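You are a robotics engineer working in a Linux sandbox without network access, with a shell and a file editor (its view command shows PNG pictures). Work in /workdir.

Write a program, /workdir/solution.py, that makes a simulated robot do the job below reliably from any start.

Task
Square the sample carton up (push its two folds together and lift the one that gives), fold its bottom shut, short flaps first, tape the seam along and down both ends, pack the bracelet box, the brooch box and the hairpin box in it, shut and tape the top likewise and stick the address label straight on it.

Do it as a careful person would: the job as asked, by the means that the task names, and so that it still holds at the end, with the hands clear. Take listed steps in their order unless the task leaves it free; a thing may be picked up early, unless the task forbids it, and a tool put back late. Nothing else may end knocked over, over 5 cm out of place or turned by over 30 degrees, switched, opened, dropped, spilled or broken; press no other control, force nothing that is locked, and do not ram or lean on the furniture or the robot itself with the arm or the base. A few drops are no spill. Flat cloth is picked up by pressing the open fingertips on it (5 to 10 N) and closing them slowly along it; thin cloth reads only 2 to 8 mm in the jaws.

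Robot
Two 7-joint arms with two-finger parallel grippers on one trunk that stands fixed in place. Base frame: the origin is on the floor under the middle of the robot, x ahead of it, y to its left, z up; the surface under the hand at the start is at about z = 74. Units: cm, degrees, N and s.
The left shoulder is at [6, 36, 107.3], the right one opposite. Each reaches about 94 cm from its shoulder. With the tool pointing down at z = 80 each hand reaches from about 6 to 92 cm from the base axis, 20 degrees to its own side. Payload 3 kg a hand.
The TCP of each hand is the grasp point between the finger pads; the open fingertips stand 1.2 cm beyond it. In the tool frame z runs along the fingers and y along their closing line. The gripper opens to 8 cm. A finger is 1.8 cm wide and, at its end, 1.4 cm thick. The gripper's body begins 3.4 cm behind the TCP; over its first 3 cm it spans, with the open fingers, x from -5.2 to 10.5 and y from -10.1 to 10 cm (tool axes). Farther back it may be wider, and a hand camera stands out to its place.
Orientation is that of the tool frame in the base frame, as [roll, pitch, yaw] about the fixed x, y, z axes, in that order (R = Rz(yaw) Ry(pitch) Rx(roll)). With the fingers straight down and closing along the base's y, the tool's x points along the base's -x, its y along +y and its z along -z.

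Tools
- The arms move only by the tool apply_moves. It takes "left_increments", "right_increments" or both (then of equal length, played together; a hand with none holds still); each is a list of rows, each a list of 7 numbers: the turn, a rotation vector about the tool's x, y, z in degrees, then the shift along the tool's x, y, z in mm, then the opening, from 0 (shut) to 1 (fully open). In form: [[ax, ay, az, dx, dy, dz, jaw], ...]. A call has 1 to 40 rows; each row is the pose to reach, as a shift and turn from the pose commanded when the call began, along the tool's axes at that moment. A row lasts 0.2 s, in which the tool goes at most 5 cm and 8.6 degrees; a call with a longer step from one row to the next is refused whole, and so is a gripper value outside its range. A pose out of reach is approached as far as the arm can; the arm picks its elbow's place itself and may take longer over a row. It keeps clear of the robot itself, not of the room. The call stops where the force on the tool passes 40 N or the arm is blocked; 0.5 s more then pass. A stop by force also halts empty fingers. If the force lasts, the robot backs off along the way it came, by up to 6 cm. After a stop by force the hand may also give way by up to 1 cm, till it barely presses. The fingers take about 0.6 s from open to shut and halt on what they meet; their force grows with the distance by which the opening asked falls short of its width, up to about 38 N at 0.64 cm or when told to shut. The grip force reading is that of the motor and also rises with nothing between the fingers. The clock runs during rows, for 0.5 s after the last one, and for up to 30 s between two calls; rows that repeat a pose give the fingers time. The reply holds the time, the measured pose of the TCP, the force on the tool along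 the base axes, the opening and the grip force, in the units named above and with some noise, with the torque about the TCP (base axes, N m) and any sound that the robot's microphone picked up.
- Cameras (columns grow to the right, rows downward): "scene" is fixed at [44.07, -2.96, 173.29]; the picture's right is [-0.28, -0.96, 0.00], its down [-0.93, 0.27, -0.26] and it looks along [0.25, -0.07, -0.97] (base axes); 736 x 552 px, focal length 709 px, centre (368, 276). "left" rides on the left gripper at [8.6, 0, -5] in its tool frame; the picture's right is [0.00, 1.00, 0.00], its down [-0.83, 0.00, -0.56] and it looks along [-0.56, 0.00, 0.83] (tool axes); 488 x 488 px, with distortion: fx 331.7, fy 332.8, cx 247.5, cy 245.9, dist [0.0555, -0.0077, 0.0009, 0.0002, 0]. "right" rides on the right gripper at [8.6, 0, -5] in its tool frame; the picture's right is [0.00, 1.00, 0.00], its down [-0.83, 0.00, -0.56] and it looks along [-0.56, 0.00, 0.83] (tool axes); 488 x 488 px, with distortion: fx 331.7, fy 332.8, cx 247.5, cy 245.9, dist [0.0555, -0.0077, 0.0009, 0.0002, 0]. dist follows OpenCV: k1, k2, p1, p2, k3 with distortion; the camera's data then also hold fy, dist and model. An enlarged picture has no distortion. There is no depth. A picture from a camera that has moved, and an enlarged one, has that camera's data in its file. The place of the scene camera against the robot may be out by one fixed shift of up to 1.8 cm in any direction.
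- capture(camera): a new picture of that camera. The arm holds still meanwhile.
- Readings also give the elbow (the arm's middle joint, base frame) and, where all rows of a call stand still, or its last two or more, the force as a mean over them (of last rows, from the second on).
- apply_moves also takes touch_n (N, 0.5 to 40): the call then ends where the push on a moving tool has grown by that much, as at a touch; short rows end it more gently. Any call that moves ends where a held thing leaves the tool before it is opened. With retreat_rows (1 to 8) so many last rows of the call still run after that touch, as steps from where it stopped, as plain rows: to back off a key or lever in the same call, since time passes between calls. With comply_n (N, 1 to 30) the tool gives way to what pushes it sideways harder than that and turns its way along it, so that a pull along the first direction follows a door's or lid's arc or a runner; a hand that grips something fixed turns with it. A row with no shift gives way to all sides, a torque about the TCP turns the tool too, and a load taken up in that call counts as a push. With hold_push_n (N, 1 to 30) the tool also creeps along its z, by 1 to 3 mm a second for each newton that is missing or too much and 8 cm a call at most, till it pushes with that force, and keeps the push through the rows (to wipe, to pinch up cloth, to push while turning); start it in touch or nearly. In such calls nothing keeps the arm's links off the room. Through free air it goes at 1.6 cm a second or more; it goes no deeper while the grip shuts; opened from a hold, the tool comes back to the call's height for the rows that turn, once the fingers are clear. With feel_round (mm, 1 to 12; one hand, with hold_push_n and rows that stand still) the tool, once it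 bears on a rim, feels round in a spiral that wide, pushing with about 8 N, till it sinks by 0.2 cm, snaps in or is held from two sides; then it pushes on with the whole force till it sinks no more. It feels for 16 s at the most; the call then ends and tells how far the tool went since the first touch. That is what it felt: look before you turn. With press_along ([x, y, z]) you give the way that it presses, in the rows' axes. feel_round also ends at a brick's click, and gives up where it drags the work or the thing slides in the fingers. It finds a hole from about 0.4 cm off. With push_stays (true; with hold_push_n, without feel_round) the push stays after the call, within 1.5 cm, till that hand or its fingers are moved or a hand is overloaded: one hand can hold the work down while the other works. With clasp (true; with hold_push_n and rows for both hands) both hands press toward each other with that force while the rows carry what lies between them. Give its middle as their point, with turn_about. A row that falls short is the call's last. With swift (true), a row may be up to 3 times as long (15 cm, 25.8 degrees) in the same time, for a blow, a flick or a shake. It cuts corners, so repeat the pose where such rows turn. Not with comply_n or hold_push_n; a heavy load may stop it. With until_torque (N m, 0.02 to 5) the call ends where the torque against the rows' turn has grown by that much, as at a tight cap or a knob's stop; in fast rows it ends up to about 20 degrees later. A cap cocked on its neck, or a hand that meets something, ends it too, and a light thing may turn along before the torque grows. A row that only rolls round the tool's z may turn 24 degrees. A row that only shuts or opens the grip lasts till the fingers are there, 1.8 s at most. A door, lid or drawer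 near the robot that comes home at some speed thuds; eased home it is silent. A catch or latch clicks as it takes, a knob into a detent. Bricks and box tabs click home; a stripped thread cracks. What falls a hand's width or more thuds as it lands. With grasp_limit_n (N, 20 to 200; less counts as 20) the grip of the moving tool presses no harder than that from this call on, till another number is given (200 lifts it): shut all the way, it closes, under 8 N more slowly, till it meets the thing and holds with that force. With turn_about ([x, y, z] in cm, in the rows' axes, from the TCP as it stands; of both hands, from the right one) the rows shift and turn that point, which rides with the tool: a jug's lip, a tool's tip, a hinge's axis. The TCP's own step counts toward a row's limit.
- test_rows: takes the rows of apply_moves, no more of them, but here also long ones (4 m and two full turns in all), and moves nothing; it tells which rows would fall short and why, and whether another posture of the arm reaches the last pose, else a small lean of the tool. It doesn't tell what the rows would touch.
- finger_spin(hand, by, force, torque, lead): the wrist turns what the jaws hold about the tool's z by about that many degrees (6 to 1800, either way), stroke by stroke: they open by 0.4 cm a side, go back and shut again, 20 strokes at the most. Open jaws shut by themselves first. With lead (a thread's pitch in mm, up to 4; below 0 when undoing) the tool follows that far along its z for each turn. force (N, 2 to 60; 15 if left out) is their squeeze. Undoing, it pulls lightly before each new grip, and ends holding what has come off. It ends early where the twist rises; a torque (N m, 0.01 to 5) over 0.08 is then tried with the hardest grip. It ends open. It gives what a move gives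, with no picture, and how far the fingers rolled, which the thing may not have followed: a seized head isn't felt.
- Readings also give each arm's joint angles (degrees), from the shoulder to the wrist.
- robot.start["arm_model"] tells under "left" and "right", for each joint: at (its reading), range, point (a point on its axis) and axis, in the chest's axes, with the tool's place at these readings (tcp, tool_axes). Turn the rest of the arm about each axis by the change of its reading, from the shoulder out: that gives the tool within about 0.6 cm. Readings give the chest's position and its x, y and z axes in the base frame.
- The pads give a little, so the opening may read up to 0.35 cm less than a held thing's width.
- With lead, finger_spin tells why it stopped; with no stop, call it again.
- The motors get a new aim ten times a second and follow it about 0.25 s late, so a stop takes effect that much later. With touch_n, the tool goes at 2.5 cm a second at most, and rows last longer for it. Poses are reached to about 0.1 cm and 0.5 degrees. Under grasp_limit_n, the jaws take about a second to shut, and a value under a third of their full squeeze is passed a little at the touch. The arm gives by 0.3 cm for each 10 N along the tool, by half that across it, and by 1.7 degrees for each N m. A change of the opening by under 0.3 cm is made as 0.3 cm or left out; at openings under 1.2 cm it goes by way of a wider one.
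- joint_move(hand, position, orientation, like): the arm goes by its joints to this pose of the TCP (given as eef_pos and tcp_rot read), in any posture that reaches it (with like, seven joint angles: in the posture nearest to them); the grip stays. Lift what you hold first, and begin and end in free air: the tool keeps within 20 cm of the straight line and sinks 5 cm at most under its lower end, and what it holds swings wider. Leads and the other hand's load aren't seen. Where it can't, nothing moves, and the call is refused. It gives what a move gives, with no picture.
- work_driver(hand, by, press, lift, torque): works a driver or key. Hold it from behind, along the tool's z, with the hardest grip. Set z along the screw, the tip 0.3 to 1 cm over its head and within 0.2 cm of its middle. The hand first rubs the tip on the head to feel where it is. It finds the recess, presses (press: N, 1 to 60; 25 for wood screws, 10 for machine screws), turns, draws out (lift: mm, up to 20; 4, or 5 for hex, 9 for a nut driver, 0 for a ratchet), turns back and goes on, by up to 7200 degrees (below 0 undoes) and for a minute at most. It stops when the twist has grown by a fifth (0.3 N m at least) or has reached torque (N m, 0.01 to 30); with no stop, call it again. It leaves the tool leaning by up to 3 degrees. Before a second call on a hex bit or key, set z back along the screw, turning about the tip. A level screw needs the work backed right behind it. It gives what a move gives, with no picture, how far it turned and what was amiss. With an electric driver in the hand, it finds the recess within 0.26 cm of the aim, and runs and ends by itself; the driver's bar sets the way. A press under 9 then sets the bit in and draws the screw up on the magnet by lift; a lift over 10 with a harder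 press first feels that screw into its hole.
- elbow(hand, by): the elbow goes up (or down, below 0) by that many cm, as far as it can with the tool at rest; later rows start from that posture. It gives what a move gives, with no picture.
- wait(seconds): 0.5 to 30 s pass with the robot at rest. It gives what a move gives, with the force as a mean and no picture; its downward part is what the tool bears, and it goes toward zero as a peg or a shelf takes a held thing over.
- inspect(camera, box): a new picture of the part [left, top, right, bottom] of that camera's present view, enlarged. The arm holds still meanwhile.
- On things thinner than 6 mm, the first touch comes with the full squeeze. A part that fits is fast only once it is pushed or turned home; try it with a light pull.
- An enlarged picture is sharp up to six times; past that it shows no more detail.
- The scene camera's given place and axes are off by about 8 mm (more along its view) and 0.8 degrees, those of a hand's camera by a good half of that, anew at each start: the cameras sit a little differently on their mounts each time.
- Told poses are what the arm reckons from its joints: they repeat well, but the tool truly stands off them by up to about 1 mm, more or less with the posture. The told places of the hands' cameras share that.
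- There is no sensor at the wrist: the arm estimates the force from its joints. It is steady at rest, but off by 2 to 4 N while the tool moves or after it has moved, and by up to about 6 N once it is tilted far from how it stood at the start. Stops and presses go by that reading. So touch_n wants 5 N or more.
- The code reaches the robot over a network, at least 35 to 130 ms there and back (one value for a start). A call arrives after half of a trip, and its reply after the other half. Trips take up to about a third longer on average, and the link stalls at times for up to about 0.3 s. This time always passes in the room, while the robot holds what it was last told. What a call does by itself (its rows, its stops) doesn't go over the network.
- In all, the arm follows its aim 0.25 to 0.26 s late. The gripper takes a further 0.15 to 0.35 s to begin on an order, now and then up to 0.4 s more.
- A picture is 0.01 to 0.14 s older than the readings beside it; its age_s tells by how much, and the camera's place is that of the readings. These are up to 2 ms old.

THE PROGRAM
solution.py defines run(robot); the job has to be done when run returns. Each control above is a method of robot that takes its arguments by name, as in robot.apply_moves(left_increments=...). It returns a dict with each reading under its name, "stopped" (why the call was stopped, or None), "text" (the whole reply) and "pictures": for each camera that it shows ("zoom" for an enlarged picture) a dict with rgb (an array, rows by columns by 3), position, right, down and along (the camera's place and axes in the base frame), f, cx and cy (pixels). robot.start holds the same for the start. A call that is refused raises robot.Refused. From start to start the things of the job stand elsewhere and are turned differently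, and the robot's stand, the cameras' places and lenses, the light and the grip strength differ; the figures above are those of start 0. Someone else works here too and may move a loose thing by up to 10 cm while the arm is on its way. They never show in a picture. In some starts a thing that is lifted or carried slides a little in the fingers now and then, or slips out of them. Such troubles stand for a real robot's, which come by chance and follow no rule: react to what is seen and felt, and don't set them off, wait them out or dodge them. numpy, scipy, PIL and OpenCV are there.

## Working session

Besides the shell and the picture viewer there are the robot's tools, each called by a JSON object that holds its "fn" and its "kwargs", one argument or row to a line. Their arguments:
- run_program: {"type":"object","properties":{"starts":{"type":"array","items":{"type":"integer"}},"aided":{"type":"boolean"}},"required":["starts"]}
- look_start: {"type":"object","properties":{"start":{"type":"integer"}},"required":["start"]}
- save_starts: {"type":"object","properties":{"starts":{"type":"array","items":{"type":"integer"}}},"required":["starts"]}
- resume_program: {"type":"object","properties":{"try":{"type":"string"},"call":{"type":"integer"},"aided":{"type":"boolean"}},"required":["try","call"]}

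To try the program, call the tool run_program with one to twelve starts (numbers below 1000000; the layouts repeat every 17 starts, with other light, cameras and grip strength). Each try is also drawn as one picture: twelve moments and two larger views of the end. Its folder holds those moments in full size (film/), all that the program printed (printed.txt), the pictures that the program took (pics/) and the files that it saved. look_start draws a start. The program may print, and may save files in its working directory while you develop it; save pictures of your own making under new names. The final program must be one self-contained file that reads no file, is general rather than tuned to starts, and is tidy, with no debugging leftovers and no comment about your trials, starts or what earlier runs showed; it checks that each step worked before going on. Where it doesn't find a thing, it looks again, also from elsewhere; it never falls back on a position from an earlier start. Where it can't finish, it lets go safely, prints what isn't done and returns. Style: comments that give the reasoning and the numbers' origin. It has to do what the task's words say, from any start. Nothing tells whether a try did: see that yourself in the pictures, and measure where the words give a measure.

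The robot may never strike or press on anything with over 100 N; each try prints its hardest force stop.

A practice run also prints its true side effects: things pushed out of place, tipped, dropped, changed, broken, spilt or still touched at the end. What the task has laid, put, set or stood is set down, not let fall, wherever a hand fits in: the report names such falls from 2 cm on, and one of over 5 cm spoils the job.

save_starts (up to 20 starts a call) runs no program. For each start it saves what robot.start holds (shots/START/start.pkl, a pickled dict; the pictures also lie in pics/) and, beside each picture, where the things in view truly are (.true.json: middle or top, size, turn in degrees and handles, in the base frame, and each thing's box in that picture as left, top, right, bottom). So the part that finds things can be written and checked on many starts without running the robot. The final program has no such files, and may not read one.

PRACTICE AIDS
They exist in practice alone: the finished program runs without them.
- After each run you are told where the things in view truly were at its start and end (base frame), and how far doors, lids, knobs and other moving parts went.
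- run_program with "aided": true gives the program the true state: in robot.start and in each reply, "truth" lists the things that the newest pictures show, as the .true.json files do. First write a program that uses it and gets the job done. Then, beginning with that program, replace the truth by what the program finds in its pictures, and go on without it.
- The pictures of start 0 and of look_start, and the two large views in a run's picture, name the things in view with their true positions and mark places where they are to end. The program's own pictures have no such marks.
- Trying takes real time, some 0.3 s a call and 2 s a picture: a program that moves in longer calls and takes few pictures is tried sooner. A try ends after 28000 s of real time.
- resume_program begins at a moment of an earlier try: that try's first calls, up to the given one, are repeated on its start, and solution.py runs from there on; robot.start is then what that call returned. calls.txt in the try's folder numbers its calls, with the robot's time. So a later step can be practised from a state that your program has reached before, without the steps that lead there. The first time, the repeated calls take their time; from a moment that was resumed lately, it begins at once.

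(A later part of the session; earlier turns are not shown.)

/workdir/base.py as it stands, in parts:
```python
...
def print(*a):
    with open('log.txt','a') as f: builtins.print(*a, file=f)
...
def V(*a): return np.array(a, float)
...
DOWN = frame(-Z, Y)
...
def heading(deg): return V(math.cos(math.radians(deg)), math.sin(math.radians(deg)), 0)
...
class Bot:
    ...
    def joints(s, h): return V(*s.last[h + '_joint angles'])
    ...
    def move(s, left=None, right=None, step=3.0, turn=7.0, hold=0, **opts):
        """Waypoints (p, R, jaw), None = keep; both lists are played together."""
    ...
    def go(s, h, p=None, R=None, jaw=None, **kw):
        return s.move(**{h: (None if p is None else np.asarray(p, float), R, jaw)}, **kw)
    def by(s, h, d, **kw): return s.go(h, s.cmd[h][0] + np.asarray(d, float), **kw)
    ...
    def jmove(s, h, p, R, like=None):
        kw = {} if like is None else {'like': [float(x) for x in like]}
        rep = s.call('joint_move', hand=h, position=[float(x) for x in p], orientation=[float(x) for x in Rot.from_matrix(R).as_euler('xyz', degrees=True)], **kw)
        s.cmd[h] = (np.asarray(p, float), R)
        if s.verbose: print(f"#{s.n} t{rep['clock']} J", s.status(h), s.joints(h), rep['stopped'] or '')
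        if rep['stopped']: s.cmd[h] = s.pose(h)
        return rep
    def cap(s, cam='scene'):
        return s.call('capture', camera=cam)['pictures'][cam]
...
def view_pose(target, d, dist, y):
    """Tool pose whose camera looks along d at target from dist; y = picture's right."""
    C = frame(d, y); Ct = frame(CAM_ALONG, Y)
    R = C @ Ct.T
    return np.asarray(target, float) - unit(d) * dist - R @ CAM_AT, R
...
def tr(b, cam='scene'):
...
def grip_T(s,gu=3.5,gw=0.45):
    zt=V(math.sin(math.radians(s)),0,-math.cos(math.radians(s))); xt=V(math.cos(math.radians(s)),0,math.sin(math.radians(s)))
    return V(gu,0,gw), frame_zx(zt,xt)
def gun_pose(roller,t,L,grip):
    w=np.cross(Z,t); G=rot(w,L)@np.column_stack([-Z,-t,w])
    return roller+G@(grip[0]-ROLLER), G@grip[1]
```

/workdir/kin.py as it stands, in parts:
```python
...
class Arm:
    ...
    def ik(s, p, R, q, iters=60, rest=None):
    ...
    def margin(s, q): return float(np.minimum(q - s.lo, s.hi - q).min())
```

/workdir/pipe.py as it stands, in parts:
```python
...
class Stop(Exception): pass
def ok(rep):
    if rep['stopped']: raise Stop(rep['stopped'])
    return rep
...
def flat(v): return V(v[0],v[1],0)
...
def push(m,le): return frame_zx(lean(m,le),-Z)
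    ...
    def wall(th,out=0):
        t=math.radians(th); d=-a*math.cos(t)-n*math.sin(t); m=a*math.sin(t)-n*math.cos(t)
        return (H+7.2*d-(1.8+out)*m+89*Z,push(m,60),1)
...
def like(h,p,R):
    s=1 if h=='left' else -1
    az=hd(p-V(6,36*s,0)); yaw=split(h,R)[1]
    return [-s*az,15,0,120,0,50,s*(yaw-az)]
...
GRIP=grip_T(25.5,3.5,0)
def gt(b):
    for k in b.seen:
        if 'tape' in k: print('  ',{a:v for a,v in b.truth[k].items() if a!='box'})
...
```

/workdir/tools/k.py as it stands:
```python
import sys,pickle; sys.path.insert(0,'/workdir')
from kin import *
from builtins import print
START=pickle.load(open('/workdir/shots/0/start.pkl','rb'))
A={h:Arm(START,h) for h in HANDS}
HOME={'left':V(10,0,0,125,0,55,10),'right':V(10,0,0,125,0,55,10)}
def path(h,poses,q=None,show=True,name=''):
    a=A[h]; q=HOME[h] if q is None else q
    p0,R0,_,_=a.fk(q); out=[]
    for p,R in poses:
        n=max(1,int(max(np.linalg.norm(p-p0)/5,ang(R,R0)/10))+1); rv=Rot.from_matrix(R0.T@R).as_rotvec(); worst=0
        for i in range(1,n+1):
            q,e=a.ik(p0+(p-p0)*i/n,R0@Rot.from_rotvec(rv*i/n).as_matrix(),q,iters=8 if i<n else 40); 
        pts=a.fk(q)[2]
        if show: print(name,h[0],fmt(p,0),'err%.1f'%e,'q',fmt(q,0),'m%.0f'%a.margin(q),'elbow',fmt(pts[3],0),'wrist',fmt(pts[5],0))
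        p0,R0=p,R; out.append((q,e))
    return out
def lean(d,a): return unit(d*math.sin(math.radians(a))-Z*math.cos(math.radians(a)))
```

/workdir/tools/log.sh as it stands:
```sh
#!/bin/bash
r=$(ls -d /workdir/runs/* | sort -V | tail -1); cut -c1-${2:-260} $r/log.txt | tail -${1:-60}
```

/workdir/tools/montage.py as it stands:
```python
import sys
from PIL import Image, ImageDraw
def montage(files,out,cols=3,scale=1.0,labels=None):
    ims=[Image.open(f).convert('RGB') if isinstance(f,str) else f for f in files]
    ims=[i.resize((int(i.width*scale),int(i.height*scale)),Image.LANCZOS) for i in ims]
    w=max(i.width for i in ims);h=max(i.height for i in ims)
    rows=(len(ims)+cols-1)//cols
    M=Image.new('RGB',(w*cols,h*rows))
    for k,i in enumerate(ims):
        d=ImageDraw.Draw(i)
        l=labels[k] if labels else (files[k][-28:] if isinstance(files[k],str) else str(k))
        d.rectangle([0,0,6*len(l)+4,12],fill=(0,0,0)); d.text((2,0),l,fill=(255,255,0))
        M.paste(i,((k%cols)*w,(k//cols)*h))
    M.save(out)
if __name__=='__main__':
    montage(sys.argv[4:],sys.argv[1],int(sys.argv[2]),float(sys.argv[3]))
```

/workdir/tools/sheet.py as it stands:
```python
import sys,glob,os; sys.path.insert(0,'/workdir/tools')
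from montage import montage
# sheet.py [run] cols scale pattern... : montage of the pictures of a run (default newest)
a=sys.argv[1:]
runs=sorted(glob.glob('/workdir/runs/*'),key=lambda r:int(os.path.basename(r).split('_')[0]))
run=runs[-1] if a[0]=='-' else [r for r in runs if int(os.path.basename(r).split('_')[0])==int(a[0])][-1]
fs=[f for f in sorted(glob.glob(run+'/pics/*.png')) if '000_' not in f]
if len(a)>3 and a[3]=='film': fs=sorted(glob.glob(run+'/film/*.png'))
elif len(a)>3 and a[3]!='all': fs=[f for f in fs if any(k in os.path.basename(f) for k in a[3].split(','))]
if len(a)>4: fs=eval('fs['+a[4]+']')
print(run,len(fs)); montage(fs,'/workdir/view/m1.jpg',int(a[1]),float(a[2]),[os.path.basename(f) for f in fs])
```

View /workdir/view/m2.jpg

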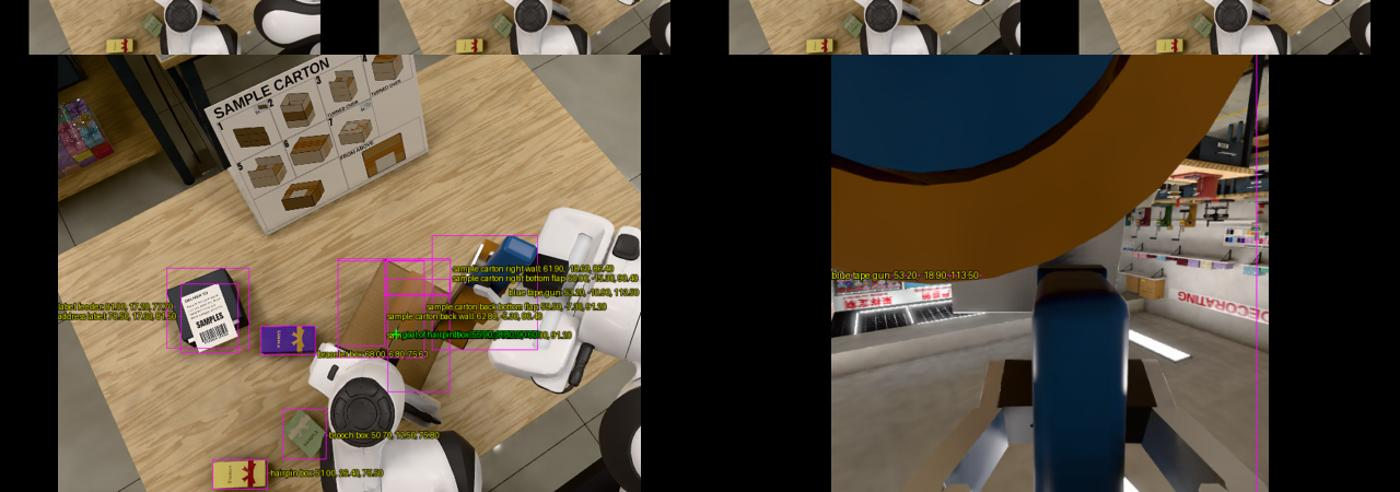

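```bash
cd /workdir; cat > tools/gunk2.py <<'E'
import sys; sys.path.insert(0,'/workdir/tools')
from k import *
from multiprocessing import Pool
def poses(c,t,s,flip,L2=50):
    gp,gR=grip_T(s,3.3,0)
    if flip: gR=gR@rot(Z,180)
    G=lambda a,z,L: gun_pose(c+a*t+z*Z,t,L,(gp,gR))
    return [G(-15,-5,0),G(-12.6,0,0),G(-11,1.2,0),G(0,1.2,10),G(10,1.2,L2-10),G(12.6,0,L2),G(12.6,-5,L2),G(14,-6,20)]
def test(a):
    cx,cy,psi,s,flip=a; arm=A['right']; best=(-99,None)
    for seed in ([-20,20,0,110,0,50,0],[-60,40,60,120,60,60,-60],[-20,30,0,110,90,80,-100],[-20,30,0,110,-90,80,-100],[-60,50,80,120,120,60,-160],[-20,30,0,110,-90,80,60]):
        worst=99; qs=[]
        for top in (91.56,84.3):
            P=poses(V(cx,cy,top),heading(psi),s,flip)
            q,e=arm.ik(*P[0],V(*seed),iters=60)
            if e>0.2: worst=-50; break
            o=path('right',P,q,show=False)
            m=min(min(arm.margin(q)-100*e, abs(q[5])+5) for q,e in o); worst=min(worst,m); qs=[o[0][0],o[5][0]]
            if worst<best[0]: break
        if worst>best[0]: best=(worst,qs)
    return a,best
if __name__=='__main__':
    L=[(cx,cy,psi,23.4,flip) for cx in (55,63) for cy in (0,-12) for psi in (210,180,150,120) for flip in (0,1)]
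    with Pool(2) as P:
        for a,(m,qs) in P.map(test,L): print(a[:3],a[4],'m%.0f'%m,*[fmt(q,0) for q in qs or []])
E
time python3 tools/gunk2.py
```

```text
(55, 0, 210) 0 m3 [3 71 47 46 23 80 -101] [-99 60 102 170 35 32 -172]
(55, 0, 210) 1 m9 [11 66 25 44 43 85 74] [-15 -19 25 165 84 86 -20]
(55, 0, 180) 0 m2 [9 39 11 87 73 59 -118] [-2 -43 66 170 155 59 -183]
(55, 0, 180) 1 m7 [10 39 10 87 74 59 62] [29 -24 26 167 152 47 -27]
(55, 0, 150) 0 m1 [-29 56 47 91 -118 -26 58] [-25 36 90 147 -149 62 79]
(55, 0, 150) 1 m2 [-30 57 49 90 -123 -25 -119] [-24 19 90 145 -145 53 -89]
(55, 0, 120) 0 m15 [-68 79 84 130 -149 31 73] [16 40 60 116 -123 81 75]
(55, 0, 120) 1 m13 [-67 75 83 129 -151 29 -102] [25 33 50 115 -118 74 -102]
(55, -12, 210) 0 m5 [-18 66 57 66 16 79 -104] [-125 65 95 169 8 56 -161]
(55, -12, 210) 1 m12 [-8 57 36 65 35 84 68] [-48 -18 32 162 63 100 -27]
(55, -12, 180) 0 m-99
(55, -12, 180) 1 m-50
(55, -12, 150) 0 m-50
(55, -12, 150) 1 m-50
(55, -12, 120) 0 m5 [-29 6 35 134 135 30 -153] [-44 -73 111 124 106 -12 -69]
(55, -12, 120) 1 m6 [-14 5 20 134 135 31 29] [-45 -74 109 118 132 -12 83]
(63, 0, 210) 0 m-50
(63, 0, 210) 1 m-50
(63, 0, 180) 0 m12 [11 56 7 58 68 65 -107] [-17 -24 61 160 141 60 -195]
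(63, 0, 180) 1 m16 [12 56 6 58 69 66 73] [21 -13 21 158 139 50 -27]
(63, 0, 150) 0 m-99
(63, 0, 150) 1 m-50
(63, 0, 120) 0 m20 [-58 78 80 113 -144 24 69] [17 40 52 108 -126 71 73]
(63, 0, 120) 1 m18 [-57 74 79 112 -146 22 -106] [25 35 42 107 -121 66 -104]
(63, -12, 210) 0 m-50
(63, -12, 210) 1 m-50
(63, -12, 180) 0 m2 [2 50 5 67 67 73 -113] [-5 -27 27 172 119 66 -196]
(63, -12, 180) 1 m3 [4 50 3 67 69 74 66] [17 -24 4 171 117 58 -21]
(63, -12, 150) 0 m-50
(63, -12, 150) 1 m-50
(63, -12, 120) 0 m-0 [-70 78 78 114 -135 13 55] [-12 35 71 129 -133 72 77]
(63, -12, 120) 1 m13 [-70 76 77 113 -136 12 -123] [-2 25 59 128 -128 64 -97]
real	0m8.488s
user	0m14.225s
sys	0m0.155s
```

```bash
cd /workdir; cat > solution.py <<'E'
import sys; sys.path.insert(0,'/workdir')
from pipe import *
def run(robot):
    b = Bot(robot); b.jaw['right']=0
    def where():
        tr(b); a=heading(b.truth['sample carton']['yaw']); return flat(b.truth['inside']['top']),a,np.cross(Z,a)
    try:
        c,a,n=where(); t=-a; top=91.56; GRIP=grip_T(23.4,3.3,0)
        b.by('left',-0.5*Z); tr(b,None)
        G=lambda s,z,L: gun_pose(c+s*t+(top+z)*Z,t,L,GRIP)
        ok(b.jmove('right',*G(-20,4,0),like=[-68,79,84,120,-145,25,70])); b.cap(); gt(b)
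        ok(b.go('right',*G(-14.5,-5,0))); print(b.joints('right'))
        ok(b.go('right',*G(-13,-5,0),step=0.4,hold=2))
        for s in (-12.6,-12.3,-12.0): ok(b.go('right',*G(s,-5,0),step=0.4,hold=2))
        ok(b.go('right',*G(-12.0,-2.5,0),step=0.5)); ok(b.go('right',*G(-12.0,-0.5,0),step=0.5))
        ok(b.move(right=[G(-12,0.4,0),G(-11.6,1.0,0),G(-11,1.25,0),G(-10,1.1,0)],step=0.4))
        ok(b.go('right',*G(-2,1.1,0),step=0.7)); print(b.joints('right'))
        b.by('left',6*Z); tr(b,None)
        pv,Rv=view_pose(c+12*t+90*Z,-n-0.3*t-0.7*Z,30,t)
        ok(b.jmove('left',V(50,25,110),DOWN,like('left',V(50,25,110),DOWN)))
        ok(b.jmove('left',pv,Rv,like('left',pv,Rv))); b.cap('left'); tr(b)
        ok(b.go('right',*G(5,1.1,0),step=0.7)); print(b.joints('right')); tr(b,None)
        ok(b.go('right',*G(10.5,1.1,0),step=0.7)); print(b.joints('right')); b.cap('left'); tr(b)
        ok(b.go('right',*G(14,1.1,0),step=0.7)); b.cap('left'); tr(b,None)
        ok(b.go('right',*G(17,1.1,0),step=0.7)); b.cap('left'); tr(b,None)
        ok(b.go('right',*G(17,-3,0),step=0.7)); b.cap('left'); tr(b,None)
        ok(b.go('right',*G(14,-6,0),step=0.7)); b.cap('left'); tr(b,None)
    except Stop as e: print('STOP',e); tr(b)
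E
```

```text
(no output)
```

{"fn": "resume_program", "kwargs": {
  "try": "039_start4",
  "call": 103,
  "aided": true
}}

```text
start 4: the program ran to its end; ended at 228 s after 30 calls; force stops 0; side effects: sample gun is still touched; picture: runs/043_start4/film.png
truly, at the start (base frame, cm): sample carton middle [66.5, -14.0, 74.2], turned -93.0 degrees; bracelet box middle [68.0, 6.8, 75.6], turned 150.0 degrees; sample carton inside top [62.3, -13.8, 81.8], turned -93.0 degrees; brooch box middle [51.8, 11.8, 75.8], turned -61.0 degrees; hairpin box middle [51.0, 26.4, 75.5], turned 151.0 degrees; address label middle [78.5, 17.6, 81.5], turned -98.0 degrees; sample carton back bottom flap middle [57.1, -28.5, 75.1], turned to 0.0 degrees (shut 90.0, open 0.0); sample carton front bottom flap middle [57.9, -13.5, 74.2], turned to 0.0 degrees (shut 90.0, open 0.0); sample carton left bottom flap middle [58.5, -10.1, 74.8], turned to 0.0 degrees (shut 90.0, open 0.0); sample carton back wall middle [65.7, -29.0, 75.1], turned to 178.0 degrees (shut 90.0, open 0.0); sample carton left wall middle [66.7, -10.5, 74.8], turned to 2.0 degrees (shut 90.0, open 0.0); sample carton back top flap middle [74.3, -29.5, 75.1], turned to 0.0 degrees (shut 90.0, open 0.0); label feeder middle [81.0, 17.2, 77.7], turned -98.0 degrees; sample carton front top flap middle [75.2, -14.5, 74.2], turned to 0.0 degrees (shut 90.0, open 0.0); sample carton left top flap middle [75.0, -11.0, 74.8], turned to 0.0 degrees (shut 90.0, open 0.0); blue tape gun middle [68.7, -51.2, 76.9], turned 13.0 degrees
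truly, at the end (base frame, cm): sample carton middle [48.4, -12.6, 86.4], turned -59.0 degrees; bracelet box middle [68.0, 6.8, 75.6], turned 150.0 degrees; sample carton inside top [54.9, -8.5, 90.6], turned -59.0 degrees; brooch box middle [50.7, 12.5, 75.8], turned -73.0 degrees; hairpin box middle [51.0, 26.4, 75.5], turned 151.0 degrees; address label middle [78.5, 17.6, 81.5], turned -98.0 degrees; blue tape gun middle [49.6, 0.2, 100.9], turned 131.0 degrees; sample carton left bottom flap middle [51.1, -2.6, 90.5], turned to 94.5 degrees (shut 90.0, open 0.0); sample carton front bottom flap middle [51.6, -10.6, 91.2], turned to 90.5 degrees (shut 90.0, open 0.0); sample carton back bottom flap middle [58.6, -7.1, 91.2], turned to 90.5 degrees (shut 90.0, open 0.0); sample carton left wall middle [49.3, 0.7, 86.4], turned to 87.4 degrees (shut 90.0, open 0.0); sample carton back wall middle [61.8, -5.1, 86.4], turned to 92.6 degrees (shut 90.0, open 0.0); sample carton right bottom flap middle [59.1, -15.1, 90.4], turned to 96.2 degrees (shut 90.0, open 0.0); label feeder middle [81.0, 17.2, 77.7], turned -98.0 degrees; sample carton left top flap middle [49.3, 0.8, 78.1], turned to -0.5 degrees (shut 90.0, open 0.0); sample carton back top flap middle [62.0, -5.0, 77.8], turned to -3.1 degrees (shut 90.0, open 0.0)
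truly, parts that move: sample carton back bottom flap turns from 90 (shut) to 0 (open) degrees: 0 at the start, 0 to 90.5 on the way, 90.5 at the end; sample carton front bottom flap turns from 90 (shut) to 0 (open) degrees: 0 at the start, 0 to 90.5 on the way, 90.5 at the end; sample carton left bottom flap turns from 90 (shut) to 0 (open) degrees: 0 at the start, 0 to 95.4 on the way, 94.5 at the end; sample carton back wall turns from 90 (shut) to 0 (open) degrees: 178 at the start, 92.6 to 178 on the way, 92.6 at the end; sample carton left wall turns from 90 (shut) to 0 (open) degrees: 2 at the start, 2 to 87.4 on the way, 87.4 at the end; sample carton back top flap turns from 90 (shut) to 0 (open) degrees: 0 at the start, -3.1 to 2.6 on the way, -3.1 at the end; sample carton front top flap turns from 90 (shut) to 0 (open) degrees: 0 at the start, 0 to 0 on the way, 0 at the end; sample carton left top flap turns from 90 (shut) to 0 (open) degrees: 0 at the start, -0.5 to 0 on the way, -0.5 at the end
```

```bash
cd /workdir; tools/log.sh 60 200; python3 tools/sheet.py - 3 0.8 zoom,left 0:
```

```text
   T C[49.3, -12.7, 86.4] y-59.0 t90 in[55.9, -8.7, 90.6] -59.0 bb=90 bw=93 fb=90 lb=95 lt=-0 lw=87 rb=97 rw=87
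#2 t188.6 L [51.2 -2.4 92.7] e0.5/0 F[-2 5 21] w4.7/0 
   T C[49.4, -12.7, 86.4] y-59.0 t90 in[55.9, -8.7, 90.6] -59.0 bb=90 bw=93 fb=90 lb=95 lt=-0 lw=87 rb=97 rw=87
#3 t194.9 J R [67.8 -28.6 115.5] e0.0/0 F[-0 1 -4] w2.2/28 [-83.2  54.   89.9 123.4 -97.4   5.6  39.9] 
   {'name': 'blue tape gun', 'centre': [68.5, -30.3, 109.5], 'size': [30.7, 12.5, 5.8], 'yaw': 24.0, 'tilt': 90, 'foot_top_z': [94.1, 124.8], 'handles': [[67.5, -28.8, 118.8]]}
#5 t196.5 R [65.0 -23.9 106.4] e0.0/0 F[1 -0 -5] w2.2/28 
[ -78.7   69.4   87.9  128.2 -131.7   17.8   62.2]
#6 t198.3 R [64.2 -22.6 106.5] e0.0/0 F[1 1 -5] w2.2/28 
#7 t199.4 R [64.1 -22.3 106.5] e0.1/1 F[3 -0 -4] w2.2/28 
#8 t200.6 R [63.9 -22.1 106.5] e0.1/1 F[3 -3 -5] w2.2/28 
#9 t201.7 R [63.8 -21.9 106.5] e0.2/2 F[3 -4 -4] w2.2/28 
#10 t203.3 R [63.7 -21.8 108.9] e0.1/2 F[2 -2 -6] w2.2/28  heard: rip
#11 t204.6 R [63.8 -21.8 110.9] e0.1/1 F[1 -3 -5] w2.2/28  heard: rip
#12 t207.2 R [62.7 -20.0 112.7] e0.2/0 F[1 0 2] w2.2/28  heard: rip
#13 t210.2 R [58.5 -13.2 112.7] e0.2/0 F[1 -0 3] w2.2/28  heard: rip, rip, rip
[ -75.5   63.7  101.3  136.7 -127.2   30.8   72.8]
#14 t211.1 L [51.1 -2.5 97.8] e0.5/0 F[-0 1 1] w4.8/0 
   T C[49.3, -12.7, 86.4] y-59.0 t90 in[55.9, -8.7, 90.6] -59.0 bb=90 bw=93 fb=90 lb=95 lt=-0 lw=87 rb=96 rw=87
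#15 t212.9 J L [50.0 25.0 110.0] e0.0/0 F[-1 -0 -1] w4.8/0 [ 14.6 -17.5  -0.6 133.3   0.   64.2  14. ] 
#16 t216.2 J L [63.6 15.8 98.2] e0.0/0 F[1 -0 3] w4.8/0 [-29.1  72.6  55.5  66.6  23.  110.2  58.3] 
   T C[49.3, -12.8, 86.4] y-59.0 t90 in[55.8, -8.8, 90.6] -59.0 bb=90 bw=93 fb=90 lb=95 lt=-0 lw=87 rb=96 rw=87
#19 t218.9 R [54.9 -7.1 112.7] e0.2/0 F[2 0 3] w2.2/28  heard: rip, rip
[ -69.4   61.8  104.3  139.3 -128.9   38.6   80.8]
   T C[49.3, -12.8, 86.4] y-59.0 t90 in[55.8, -8.8, 90.6] -59.0 bb=90 bt=3 bw=93 fb=90 lb=95 lt=-0 lw=87 rb=96
#20 t221.1 R [52.0 -2.4 112.7] e0.2/0 F[1 -0 3] w2.2/28  heard: rip, rip
[ -63.2   59.8  105.9  140.1 -129.    44.7   86. ]
   T C[49.1, -12.5, 86.6] y-59.0 t90 in[55.7, -8.5, 90.8] -59.0 bb=90 bt=3 bw=93 fb=90 lb=95 lt=-0 lw=87 rb=96
#23 t222.8 R [50.3 0.5 112.5] e0.0/0 F[1 2 -4] w2.2/28 
   T in[55.5, -8.2, 90.6] -59.0 bb=90 bt=1 bw=93 fb=90 lb=95 lt=-0 lw=87 rb=96 rw=87
#25 t224.4 R [48.8 3.1 112.5] e0.1/0 F[1 -1 -4] w2.2/28 
   T in[55.5, -8.2, 90.6] -59.0 bb=90 bt=1 bw=93 fb=90 lb=95 lt=-0 lw=87 rb=96 rw=87
#27 t226.2 R [48.8 3.1 108.4] e0.0/0 F[1 1 -4] w2.2/28 
   T in[55.5, -8.2, 90.6] -59.0 bb=90 bt=1 bw=93 fb=90 lb=95 lt=-0 lw=87 rb=96 rw=87
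#29 t228.2 R [50.0 0.9 106.7] e1.3/2 F[-3 7 31] w2.7/28 
   T in[54.9, -8.5, 90.6] -59.0 bb=90 bt=-3 bw=93 fb=90 lb=94 lt=-0 lw=87 rb=96 rw=87
/workdir/runs/043_start4 6
```

View /workdir/view/m1.jpg

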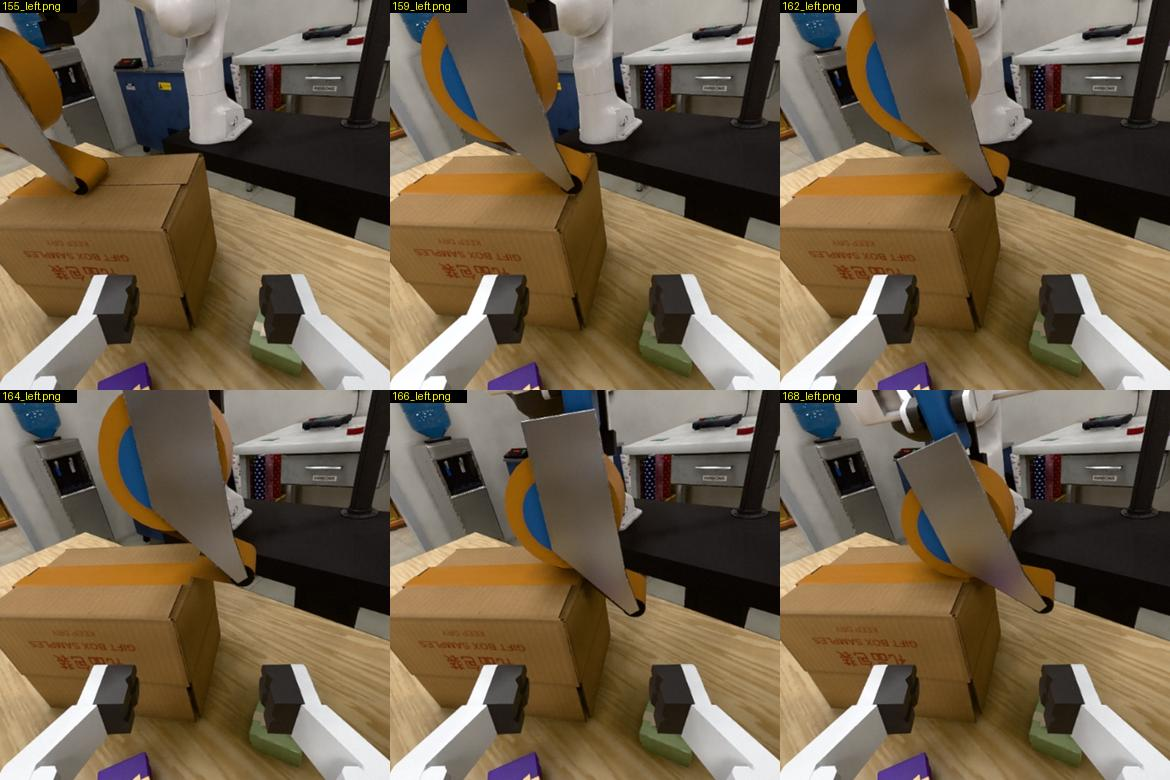

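```bash
cd /workdir
cat > solution.py <<'E'
import sys; sys.path.insert(0,'/workdir')
from pipe import *
def run(robot):
    b = Bot(robot); b.jaw['right']=0
    try:
        c=V(55.9,-8.7,0); a=heading(-59); n=np.cross(Z,a); t=-a; top=91.56; GRIP=grip_T(23.4,3.3,0)
        G=lambda s,z,L: gun_pose(c+s*t+(top+z)*Z,t,L,GRIP)
        H=lambda z: (c+2*t+6.3*n+(top+1.5+z)*Z,push(-n,35),0.6)
        ok(b.go('left',c+14*t+14*n+103*Z))
        p,R,_=H(6); ok(b.jmove('left',p+3*n,R,like=[-20,60,50,80,20,90,-110]))
        ok(b.go('left',*H(1))); b.go('left',*H(-0.5),step=0.4,hold=2); tr(b); print(b.joints('left'),b.last['left_elbow'])
        for s,L in ((3,20),(9,50)):
            ok(b.go('right',*G(s,1.0,L),step=1,turn=3,hold=2)); print(b.joints('right')); tr(b); gt(b)
        ok(b.move(right=[G(11,1.0,50),G(11.8,0.5,50),G(12.1,-0.3,50),G(12,-1,50)],step=0.4,hold=2)); tr(b,None)
        ok(b.go('right',*G(12,-3,50),step=0.5,hold=2)); ok(b.go('right',*G(12,-5,50),step=0.5,hold=2)); print(b.joints('right')); tr(b); gt(b)
        for L,s in ((42,12),(36,12.1),(30,12.3),(24,12.6)): ok(b.go('right',*G(s,-5,L),step=0.5,turn=2,hold=2))
        print(b.joints('right'))
        ok(b.go('right',*G(15,-5,30),step=0.5,hold=2)); ok(b.go('right',*G(18,3,30),step=1,hold=2)); ok(b.go('right',*G(0,12,0)))
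        b.by('left',8*Z); 
        pv,Rv=view_pose(c+12*t+90*Z,-0.5*n-t-0.7*Z,24,t)
        ok(b.jmove('left',pv,Rv,like('left',pv,Rv))); b.cap('left'); tr(b)
    except Stop as e: print('STOP',e); tr(b)
E
```

```text
(no output)
```

{"fn": "resume_program", "kwargs": {
  "try": "043_start4",
  "call": 117,
  "aided": true
}}

```text
start 4: the program ran to its end; ended at 254 s after 24 calls; force stops 0; side effects: sample gun is still touched; picture: runs/044_start4/film.png
truly, at the start (base frame, cm): sample carton middle [66.5, -14.0, 74.2], turned -93.0 degrees; bracelet box middle [68.0, 6.8, 75.6], turned 150.0 degrees; sample carton inside top [62.3, -13.8, 81.8], turned -93.0 degrees; brooch box middle [51.8, 11.8, 75.8], turned -61.0 degrees; hairpin box middle [51.0, 26.4, 75.5], turned 151.0 degrees; address label middle [78.5, 17.6, 81.5], turned -98.0 degrees; sample carton back bottom flap middle [57.1, -28.5, 75.1], turned to 0.0 degrees (shut 90.0, open 0.0); sample carton front bottom flap middle [57.9, -13.5, 74.2], turned to 0.0 degrees (shut 90.0, open 0.0); sample carton left bottom flap middle [58.5, -10.1, 74.8], turned to 0.0 degrees (shut 90.0, open 0.0); sample carton back wall middle [65.7, -29.0, 75.1], turned to 178.0 degrees (shut 90.0, open 0.0); sample carton left wall middle [66.7, -10.5, 74.8], turned to 2.0 degrees (shut 90.0, open 0.0); sample carton back top flap middle [74.3, -29.5, 75.1], turned to 0.0 degrees (shut 90.0, open 0.0); label feeder middle [81.0, 17.2, 77.7], turned -98.0 degrees; sample carton front top flap middle [75.2, -14.5, 74.2], turned to 0.0 degrees (shut 90.0, open 0.0); sample carton left top flap middle [75.0, -11.0, 74.8], turned to 0.0 degrees (shut 90.0, open 0.0); blue tape gun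 middle [68.7, -51.2, 76.9], turned 13.0 degrees
truly, at the end (base frame, cm): sample carton middle [49.3, -12.8, 86.4], turned -59.0 degrees; bracelet box middle [68.0, 6.8, 75.6], turned 150.0 degrees; sample carton inside top [55.9, -8.8, 90.6], turned -59.0 degrees; brooch box middle [50.7, 12.5, 75.8], turned -73.0 degrees; hairpin box middle [51.0, 26.4, 75.5], turned 151.0 degrees; address label middle [78.5, 17.6, 81.5], turned -98.0 degrees; blue tape gun middle [57.5, -13.5, 117.7], turned -145.0 degrees; sample carton left wall middle [50.2, 0.5, 86.4], turned to 87.4 degrees (shut 90.0, open 0.0); sample carton left bottom flap middle [52.1, -2.8, 90.5], turned to 94.2 degrees (shut 90.0, open 0.0); sample carton left top flap middle [50.2, 0.5, 78.2], turned to -0.5 degrees (shut 90.0, open 0.0); sample carton back bottom flap middle [59.5, -7.3, 91.2], turned to 90.4 degrees (shut 90.0, open 0.0); sample carton back wall middle [62.8, -5.4, 86.4], turned to 92.6 degrees (shut 90.0, open 0.0); sample carton front bottom flap middle [52.6, -10.8, 91.2], turned to 90.4 degrees (shut 90.0, open 0.0); sample carton back top flap middle [62.7, -5.4, 77.8], turned to 1.6 degrees (shut 90.0, open 0.0); sample carton right bottom flap middle [60.0, -15.3, 90.4], turned to 96.0 degrees (shut 90.0, open 0.0); label feeder middle [81.0, 17.2, 77.7], turned -98.0 degrees
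truly, parts that move: sample carton back bottom flap turns from 90 (shut) to 0 (open) degrees: 0 at the start, 0 to 90.5 on the way, 90.4 at the end; sample carton front bottom flap turns from 90 (shut) to 0 (open) degrees: 0 at the start, 0 to 90.4 on the way, 90.4 at the end; sample carton left bottom flap turns from 90 (shut) to 0 (open) degrees: 0 at the start, 0 to 95.4 on the way, 94.2 at the end; sample carton back wall turns from 90 (shut) to 0 (open) degrees: 178 at the start, 92.6 to 178 on the way, 92.6 at the end; sample carton left wall turns from 90 (shut) to 0 (open) degrees: 2 at the start, 2 to 87.4 on the way, 87.4 at the end; sample carton back top flap turns from 90 (shut) to 0 (open) degrees: 0 at the start, 0 to 1.6 on the way, 1.6 at the end; sample carton front top flap turns from 90 (shut) to 0 (open) degrees: 0 at the start, 0 to 0 on the way, 0 at the end; sample carton left top flap turns from 90 (shut) to 0 (open) degrees: 0 at the start, -0.5 to 0 on the way, -0.5 at the end
```

```bash
cd /workdir; tools/log.sh 60 200; python3 tools/sheet.py - 3 0.7 all 1:
```

```text
#1 t212.9 L [60.7 10.5 103.0] e0.0/0 F[-2 0 -0] w4.8/0 
#2 t215.3 J L [62.8 -2.2 99.0] e0.1/0 F[0 0 0] w4.8/0 [   1.6   47.5   37.5   70.3    4.4   85.5 -117.2] 
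#3 t216.3 L [60.2 -3.8 94.0] e0.1/0 F[1 1 2] w4.8/0 
#4 t218.0 L [60.3 -3.7 92.9] e0.3/0 F[-0 2 9] w4.8/0 
   T C[49.3, -12.8, 86.4] y-59.0 t90 in[55.8, -8.8, 90.6] -59.0 bb=90 fb=90 lb=95 lt=-0 lw=87 rb=96 rw=87
[   1.8   48.    37.2   79.5    4.3   75.8 -118. ] [33.69, 30.2, 123.5]
#6 t221.5 R [52.4 -2.9 112.5] e0.1/1 F[1 -0 6] w2.2/28  heard: rip, rip
[ -65.    49.6  108.5  140.8 -129.3   49.3   76.4]
   T C[49.3, -12.7, 86.4] y-59.0 t90 in[55.9, -8.8, 90.6] -59.0 bb=90 fb=90 lb=95 lt=-0 lw=87 rb=96 rw=87
   {'name': 'blue tape gun', 'centre': [54.1, -6.4, 107.5], 'size': [30.7, 12.5, 5.8], 'yaw': -59.0, 'tilt': 90, 'foot_top_z': [91.0, 124.1], 'handles': [[51.5, -2.0, 115.5]]}
#8 t225.9 R [44.5 10.3 107.5] e0.3/1 F[0 1 1] w2.2/28  heard: rip, rip
[ -27.9   24.    92.4  134.4 -120.2   68.1   73.6]
   T C[49.3, -12.7, 86.4] y-59.0 t90 in[55.9, -8.8, 90.6] -59.0 bb=90 fb=90 lb=94 lt=-0 lw=87 rb=96 rw=87
   {'name': 'blue tape gun', 'centre': [47.2, 5.2, 105.2], 'size': [30.7, 12.5, 5.8], 'yaw': -59.0, 'tilt': 90, 'foot_top_z': [90.8, 119.6], 'handles': [[42.9, 12.4, 109.6]]}
#10 t229.5 R [43.0 12.9 105.8] e0.1/2 F[-1 3 7] w2.4/28  heard: rip
   T C[49.3, -12.7, 86.4] y-59.0 t90 in[55.9, -8.8, 90.6] -59.0 bb=90 fb=90 lb=94 lt=-0 lw=87 rb=96 rw=87
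#11 t231.3 R [42.9 13.0 103.8] e0.1/2 F[0 3 8] w2.7/28  heard: rip
#12 t233.0 R [42.9 12.9 101.7] e0.1/2 F[-1 3 8] w3.0/28 
[  -7.3   28.9   75.2  132.6 -124.2   75.7   77.3]
   T C[49.3, -12.7, 86.4] y-59.0 t90 in[55.9, -8.8, 90.6] -59.0 bb=90 fb=90 lb=94 lt=-0 lw=87 rb=96 rw=87
   {'name': 'blue tape gun', 'centre': [45.6, 7.5, 101.7], 'size': [30.7, 12.5, 5.8], 'yaw': -64.0, 'tilt': 82, 'foot_top_z': [90.8, 112.6], 'handles': [[41.2, 15.9, 102.9]]}
#14 t235.2 R [44.1 11.1 103.4] e0.1/2 F[0 4 6] w3.1/28 
#15 t237.2 R [45.1 9.6 104.5] e0.1/3 F[0 2 8] w3.2/28 
#16 t239.0 R [46.0 8.1 105.5] e0.2/3 F[1 4 9] w3.4/28 
#17 t240.7 R [46.8 6.7 106.1] e0.1/3 F[-2 4 12] w3.5/28 
[ -42.5   32.3   97.8  138.1 -128.    56.6   91. ]
#18 t243.5 R [44.6 10.3 105.2] e0.3/1 F[0 2 3] w3.5/28 
#19 t246.2 R [43.0 12.9 113.1] e0.3/0 F[0 2 -5] w2.2/28  heard: snap
#20 t249.0 R [57.6 -11.4 123.3] e0.2/1 F[-0 2 -5] w2.2/28 
#21 t250.2 L [60.2 -3.8 100.5] e0.0/0 F[0 0 0] w4.8/0 
#22 t253.5 J L [51.8 16.1 95.4] e0.0/0 F[-0 -0 3] w4.8/0 [-20.7  25.4  21.8 123.6  64.2  88.5  -4.8] 
   T C[49.3, -12.8, 86.4] y-59.0 t90 in[55.9, -8.8, 90.6] -59.0 bb=90 bt=2 bw=93 fb=90 lb=94 lt=-0 lw=87 rb=96
/workdir/runs/044_start4 5
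```

View /workdir/view/m1.jpg

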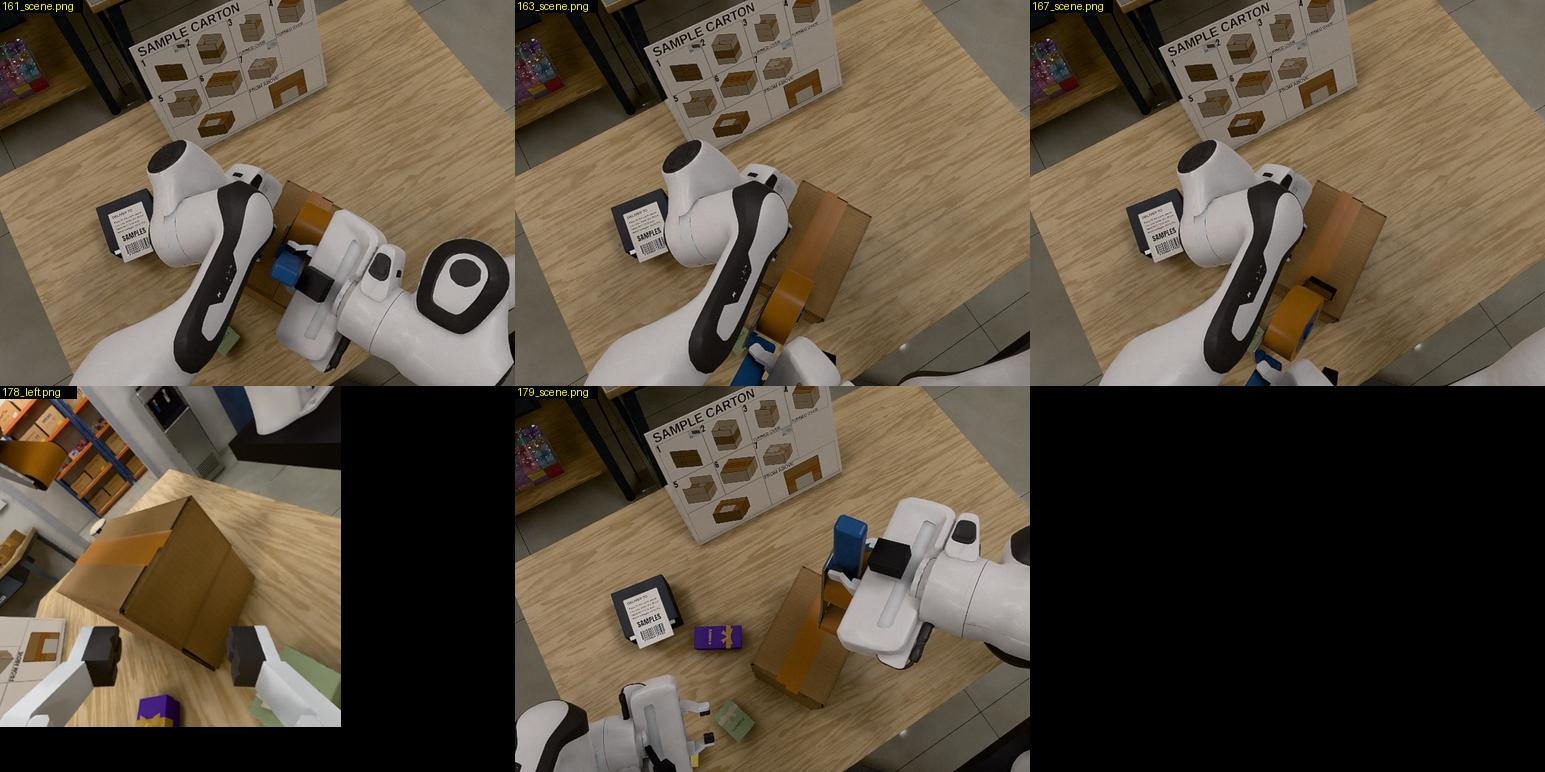

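```bash
cd /workdir; python3 - <<'E'
s=open('solution.py').read()
i=s.index("        ok(b.go('left',c+14"); j=s.index("        ok(b.go('right',*G(12,-3,50)")
s=s[:i]+"""        for q in ((12,1.0),(13,0.8),(13,-0.3),(12,-0.8)): ok(b.go('right',*G(*q,50),step=0.4,hold=2)); b.cap(); gt(b)
"""+s[j:]
open('solution.py','w').write(s)
E
```

```text
(no output)
```

{"fn": "resume_program", "kwargs": {
  "try": "044_start4",
  "call": 125,
  "aided": true
}}

```text
start 4: the program ran to its end; ended at 258 s after 22 calls; force stops 0; side effects: sample gun is still touched; picture: runs/045_start4/film.png
truly, at the start (base frame, cm): sample carton middle [66.5, -14.0, 74.2], turned -93.0 degrees; bracelet box middle [68.0, 6.8, 75.6], turned 150.0 degrees; sample carton inside top [62.3, -13.8, 81.8], turned -93.0 degrees; brooch box middle [51.8, 11.8, 75.8], turned -61.0 degrees; hairpin box middle [51.0, 26.4, 75.5], turned 151.0 degrees; address label middle [78.5, 17.6, 81.5], turned -98.0 degrees; sample carton back bottom flap middle [57.1, -28.5, 75.1], turned to 0.0 degrees (shut 90.0, open 0.0); sample carton front bottom flap middle [57.9, -13.5, 74.2], turned to 0.0 degrees (shut 90.0, open 0.0); sample carton left bottom flap middle [58.5, -10.1, 74.8], turned to 0.0 degrees (shut 90.0, open 0.0); sample carton back wall middle [65.7, -29.0, 75.1], turned to 178.0 degrees (shut 90.0, open 0.0); sample carton left wall middle [66.7, -10.5, 74.8], turned to 2.0 degrees (shut 90.0, open 0.0); sample carton back top flap middle [74.3, -29.5, 75.1], turned to 0.0 degrees (shut 90.0, open 0.0); label feeder middle [81.0, 17.2, 77.7], turned -98.0 degrees; sample carton front top flap middle [75.2, -14.5, 74.2], turned to 0.0 degrees (shut 90.0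, open 0.0); sample carton left top flap middle [75.0, -11.0, 74.8], turned to 0.0 degrees (shut 90.0, open 0.0); blue tape gun middle [68.7, -51.2, 76.9], turned 13.0 degrees
truly, at the end (base frame, cm): sample carton middle [49.4, -12.9, 86.4], turned -58.0 degrees; bracelet box middle [68.0, 6.8, 75.6], turned 150.0 degrees; sample carton inside top [55.9, -8.9, 90.6], turned -58.0 degrees; brooch box middle [50.7, 12.5, 75.8], turned -73.0 degrees; hairpin box middle [51.0, 26.4, 75.5], turned 151.0 degrees; address label middle [78.5, 17.6, 81.5], turned -98.0 degrees; blue tape gun middle [58.2, -13.2, 117.2], turned -166.0 degrees; sample carton left wall middle [50.2, 0.4, 86.4], turned to 87.4 degrees (shut 90.0, open 0.0); sample carton left bottom flap middle [52.1, -3.0, 90.8], turned to 90.5 degrees (shut 90.0, open 0.0); sample carton left top flap middle [50.2, 0.4, 78.2], turned to -0.5 degrees (shut 90.0, open 0.0); sample carton back bottom flap middle [59.5, -7.4, 91.2], turned to 90.4 degrees (shut 90.0, open 0.0); sample carton back wall middle [62.8, -5.4, 86.4], turned to 92.6 degrees (shut 90.0, open 0.0); sample carton front bottom flap middle [52.6, -10.9, 91.2], turned to 90.3 degrees (shut 90.0, open 0.0); sample carton back top flap middle [62.7, -5.5, 77.8], turned to 2.0 degrees (shut 90.0, open 0.0); sample carton right bottom flap middle [60.1, -15.3, 90.7], turned to 92.3 degrees (shut 90.0, open 0.0); label feeder middle [81.0, 17.2, 77.7], turned -98.0 degrees
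truly, parts that move: sample carton back bottom flap turns from 90 (shut) to 0 (open) degrees: 0 at the start, 0 to 90.5 on the way, 90.4 at the end; sample carton front bottom flap turns from 90 (shut) to 0 (open) degrees: 0 at the start, 0 to 90.4 on the way, 90.3 at the end; sample carton left bottom flap turns from 90 (shut) to 0 (open) degrees: 0 at the start, 0 to 94.8 on the way, 90.5 at the end; sample carton back wall turns from 90 (shut) to 0 (open) degrees: 178 at the start, 92.6 to 178 on the way, 92.6 at the end; sample carton left wall turns from 90 (shut) to 0 (open) degrees: 2 at the start, 2 to 87.4 on the way, 87.4 at the end; sample carton back top flap turns from 90 (shut) to 0 (open) degrees: 0 at the start, 0 to 2 on the way, 2 at the end; sample carton front top flap turns from 90 (shut) to 0 (open) degrees: 0 at the start, 0 to 0 on the way, 0 at the end; sample carton left top flap turns from 90 (shut) to 0 (open) degrees: 0 at the start, -0.5 to 0 on the way, -0.5 at the end
```

```bash
cd /workdir; tools/log.sh 60 200; python3 tools/sheet.py - 3 0.9 left,scene -2:
```

```text
#1 t228.4 R [43.0 12.9 107.7] e0.1/1 F[0 2 -4] w2.2/28  heard: rip
   {'name': 'blue tape gun', 'centre': [45.6, 7.9, 105.1], 'size': [30.7, 12.5, 5.8], 'yaw': -59.0, 'tilt': 90, 'foot_top_z': [90.3, 119.9], 'handles': [[41.4, 14.9, 110.0]]}
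#3 t230.1 R [42.5 13.8 107.6] e0.1/0 F[0 2 -4] w2.2/28 
   {'name': 'blue tape gun', 'centre': [45.1, 8.7, 105.1], 'size': [30.7, 12.5, 5.8], 'yaw': -59.0, 'tilt': 90, 'foot_top_z': [90.4, 119.8], 'handles': [[40.9, 15.8, 109.8]]}
#5 t231.7 R [42.5 13.8 106.5] e0.1/0 F[-1 1 -3] w2.2/27 
   {'name': 'blue tape gun', 'centre': [45.1, 8.8, 103.9], 'size': [30.7, 12.5, 5.8], 'yaw': -59.0, 'tilt': 90, 'foot_top_z': [89.2, 118.6], 'handles': [[40.9, 15.8, 108.7]]}
#7 t233.3 R [43.0 13.0 106.0] e0.1/1 F[-1 5 -4] w2.2/28 
   {'name': 'blue tape gun', 'centre': [45.6, 8.0, 103.4], 'size': [30.7, 12.5, 5.8], 'yaw': -59.0, 'tilt': 90, 'foot_top_z': [88.6, 118.2], 'handles': [[41.4, 15.0, 108.2]]}
#9 t235.4 R [42.9 13.0 103.8] e0.1/1 F[0 2 -4] w2.2/28 
#10 t237.1 R [42.9 13.0 101.8] e0.1/1 F[-1 1 -3] w2.2/28 
[  -8.1   29.    75.9  132.4 -123.5   74.5   78.9]
   T C[49.3, -12.8, 86.4] y-59.0 t90 in[55.9, -8.8, 90.6] -59.0 bb=90 fb=90 lb=94 lt=-0 lw=87 rb=96 rw=87
   {'name': 'blue tape gun', 'centre': [45.5, 8.0, 99.2], 'size': [30.7, 12.5, 5.8], 'yaw': -59.0, 'tilt': 90, 'foot_top_z': [84.4, 114.0], 'handles': [[41.4, 15.0, 104.0]]}
#12 t239.3 R [44.1 11.0 103.5] e0.1/0 F[-1 4 -6] w2.2/28  heard: snap
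#13 t241.3 R [44.9 9.6 104.5] e0.1/1 F[-2 6 -4] w2.2/28 
#14 t243.1 R [45.8 8.0 105.4] e0.1/1 F[-1 5 -4] w2.2/28 
#15 t244.8 R [46.6 6.7 106.1] e0.3/1 F[-4 7 -2] w2.2/28 
[ -42.9   34.4   98.3  138.4 -128.3   56.3   92.6]
#16 t247.7 R [44.5 10.3 105.4] e0.1/0 F[-1 1 -5] w2.2/28 
#17 t250.4 R [43.0 12.8 113.4] e0.1/0 F[0 1 -5] w2.2/27 
#18 t253.4 R [57.6 -11.6 123.2] e0.2/0 F[0 1 -5] w2.2/28 
#19 t254.5 L [60.3 -3.7 100.5] e0.4/0 F[-1 2 0] w4.8/0 
#20 t257.9 J L [51.8 16.1 95.4] e0.1/0 F[-1 -0 4] w4.8/0 [-20.7  25.1  21.8 123.9  64.3  88.1  -4.7] 
   T C[49.4, -12.9, 86.4] y-58.0 t90 in[55.9, -8.9, 90.6] -58.0 bb=90 bt=2 bw=93 fb=90 lb=90 lt=-0 lw=87 rb=92
/workdir/runs/045_start4 2
```

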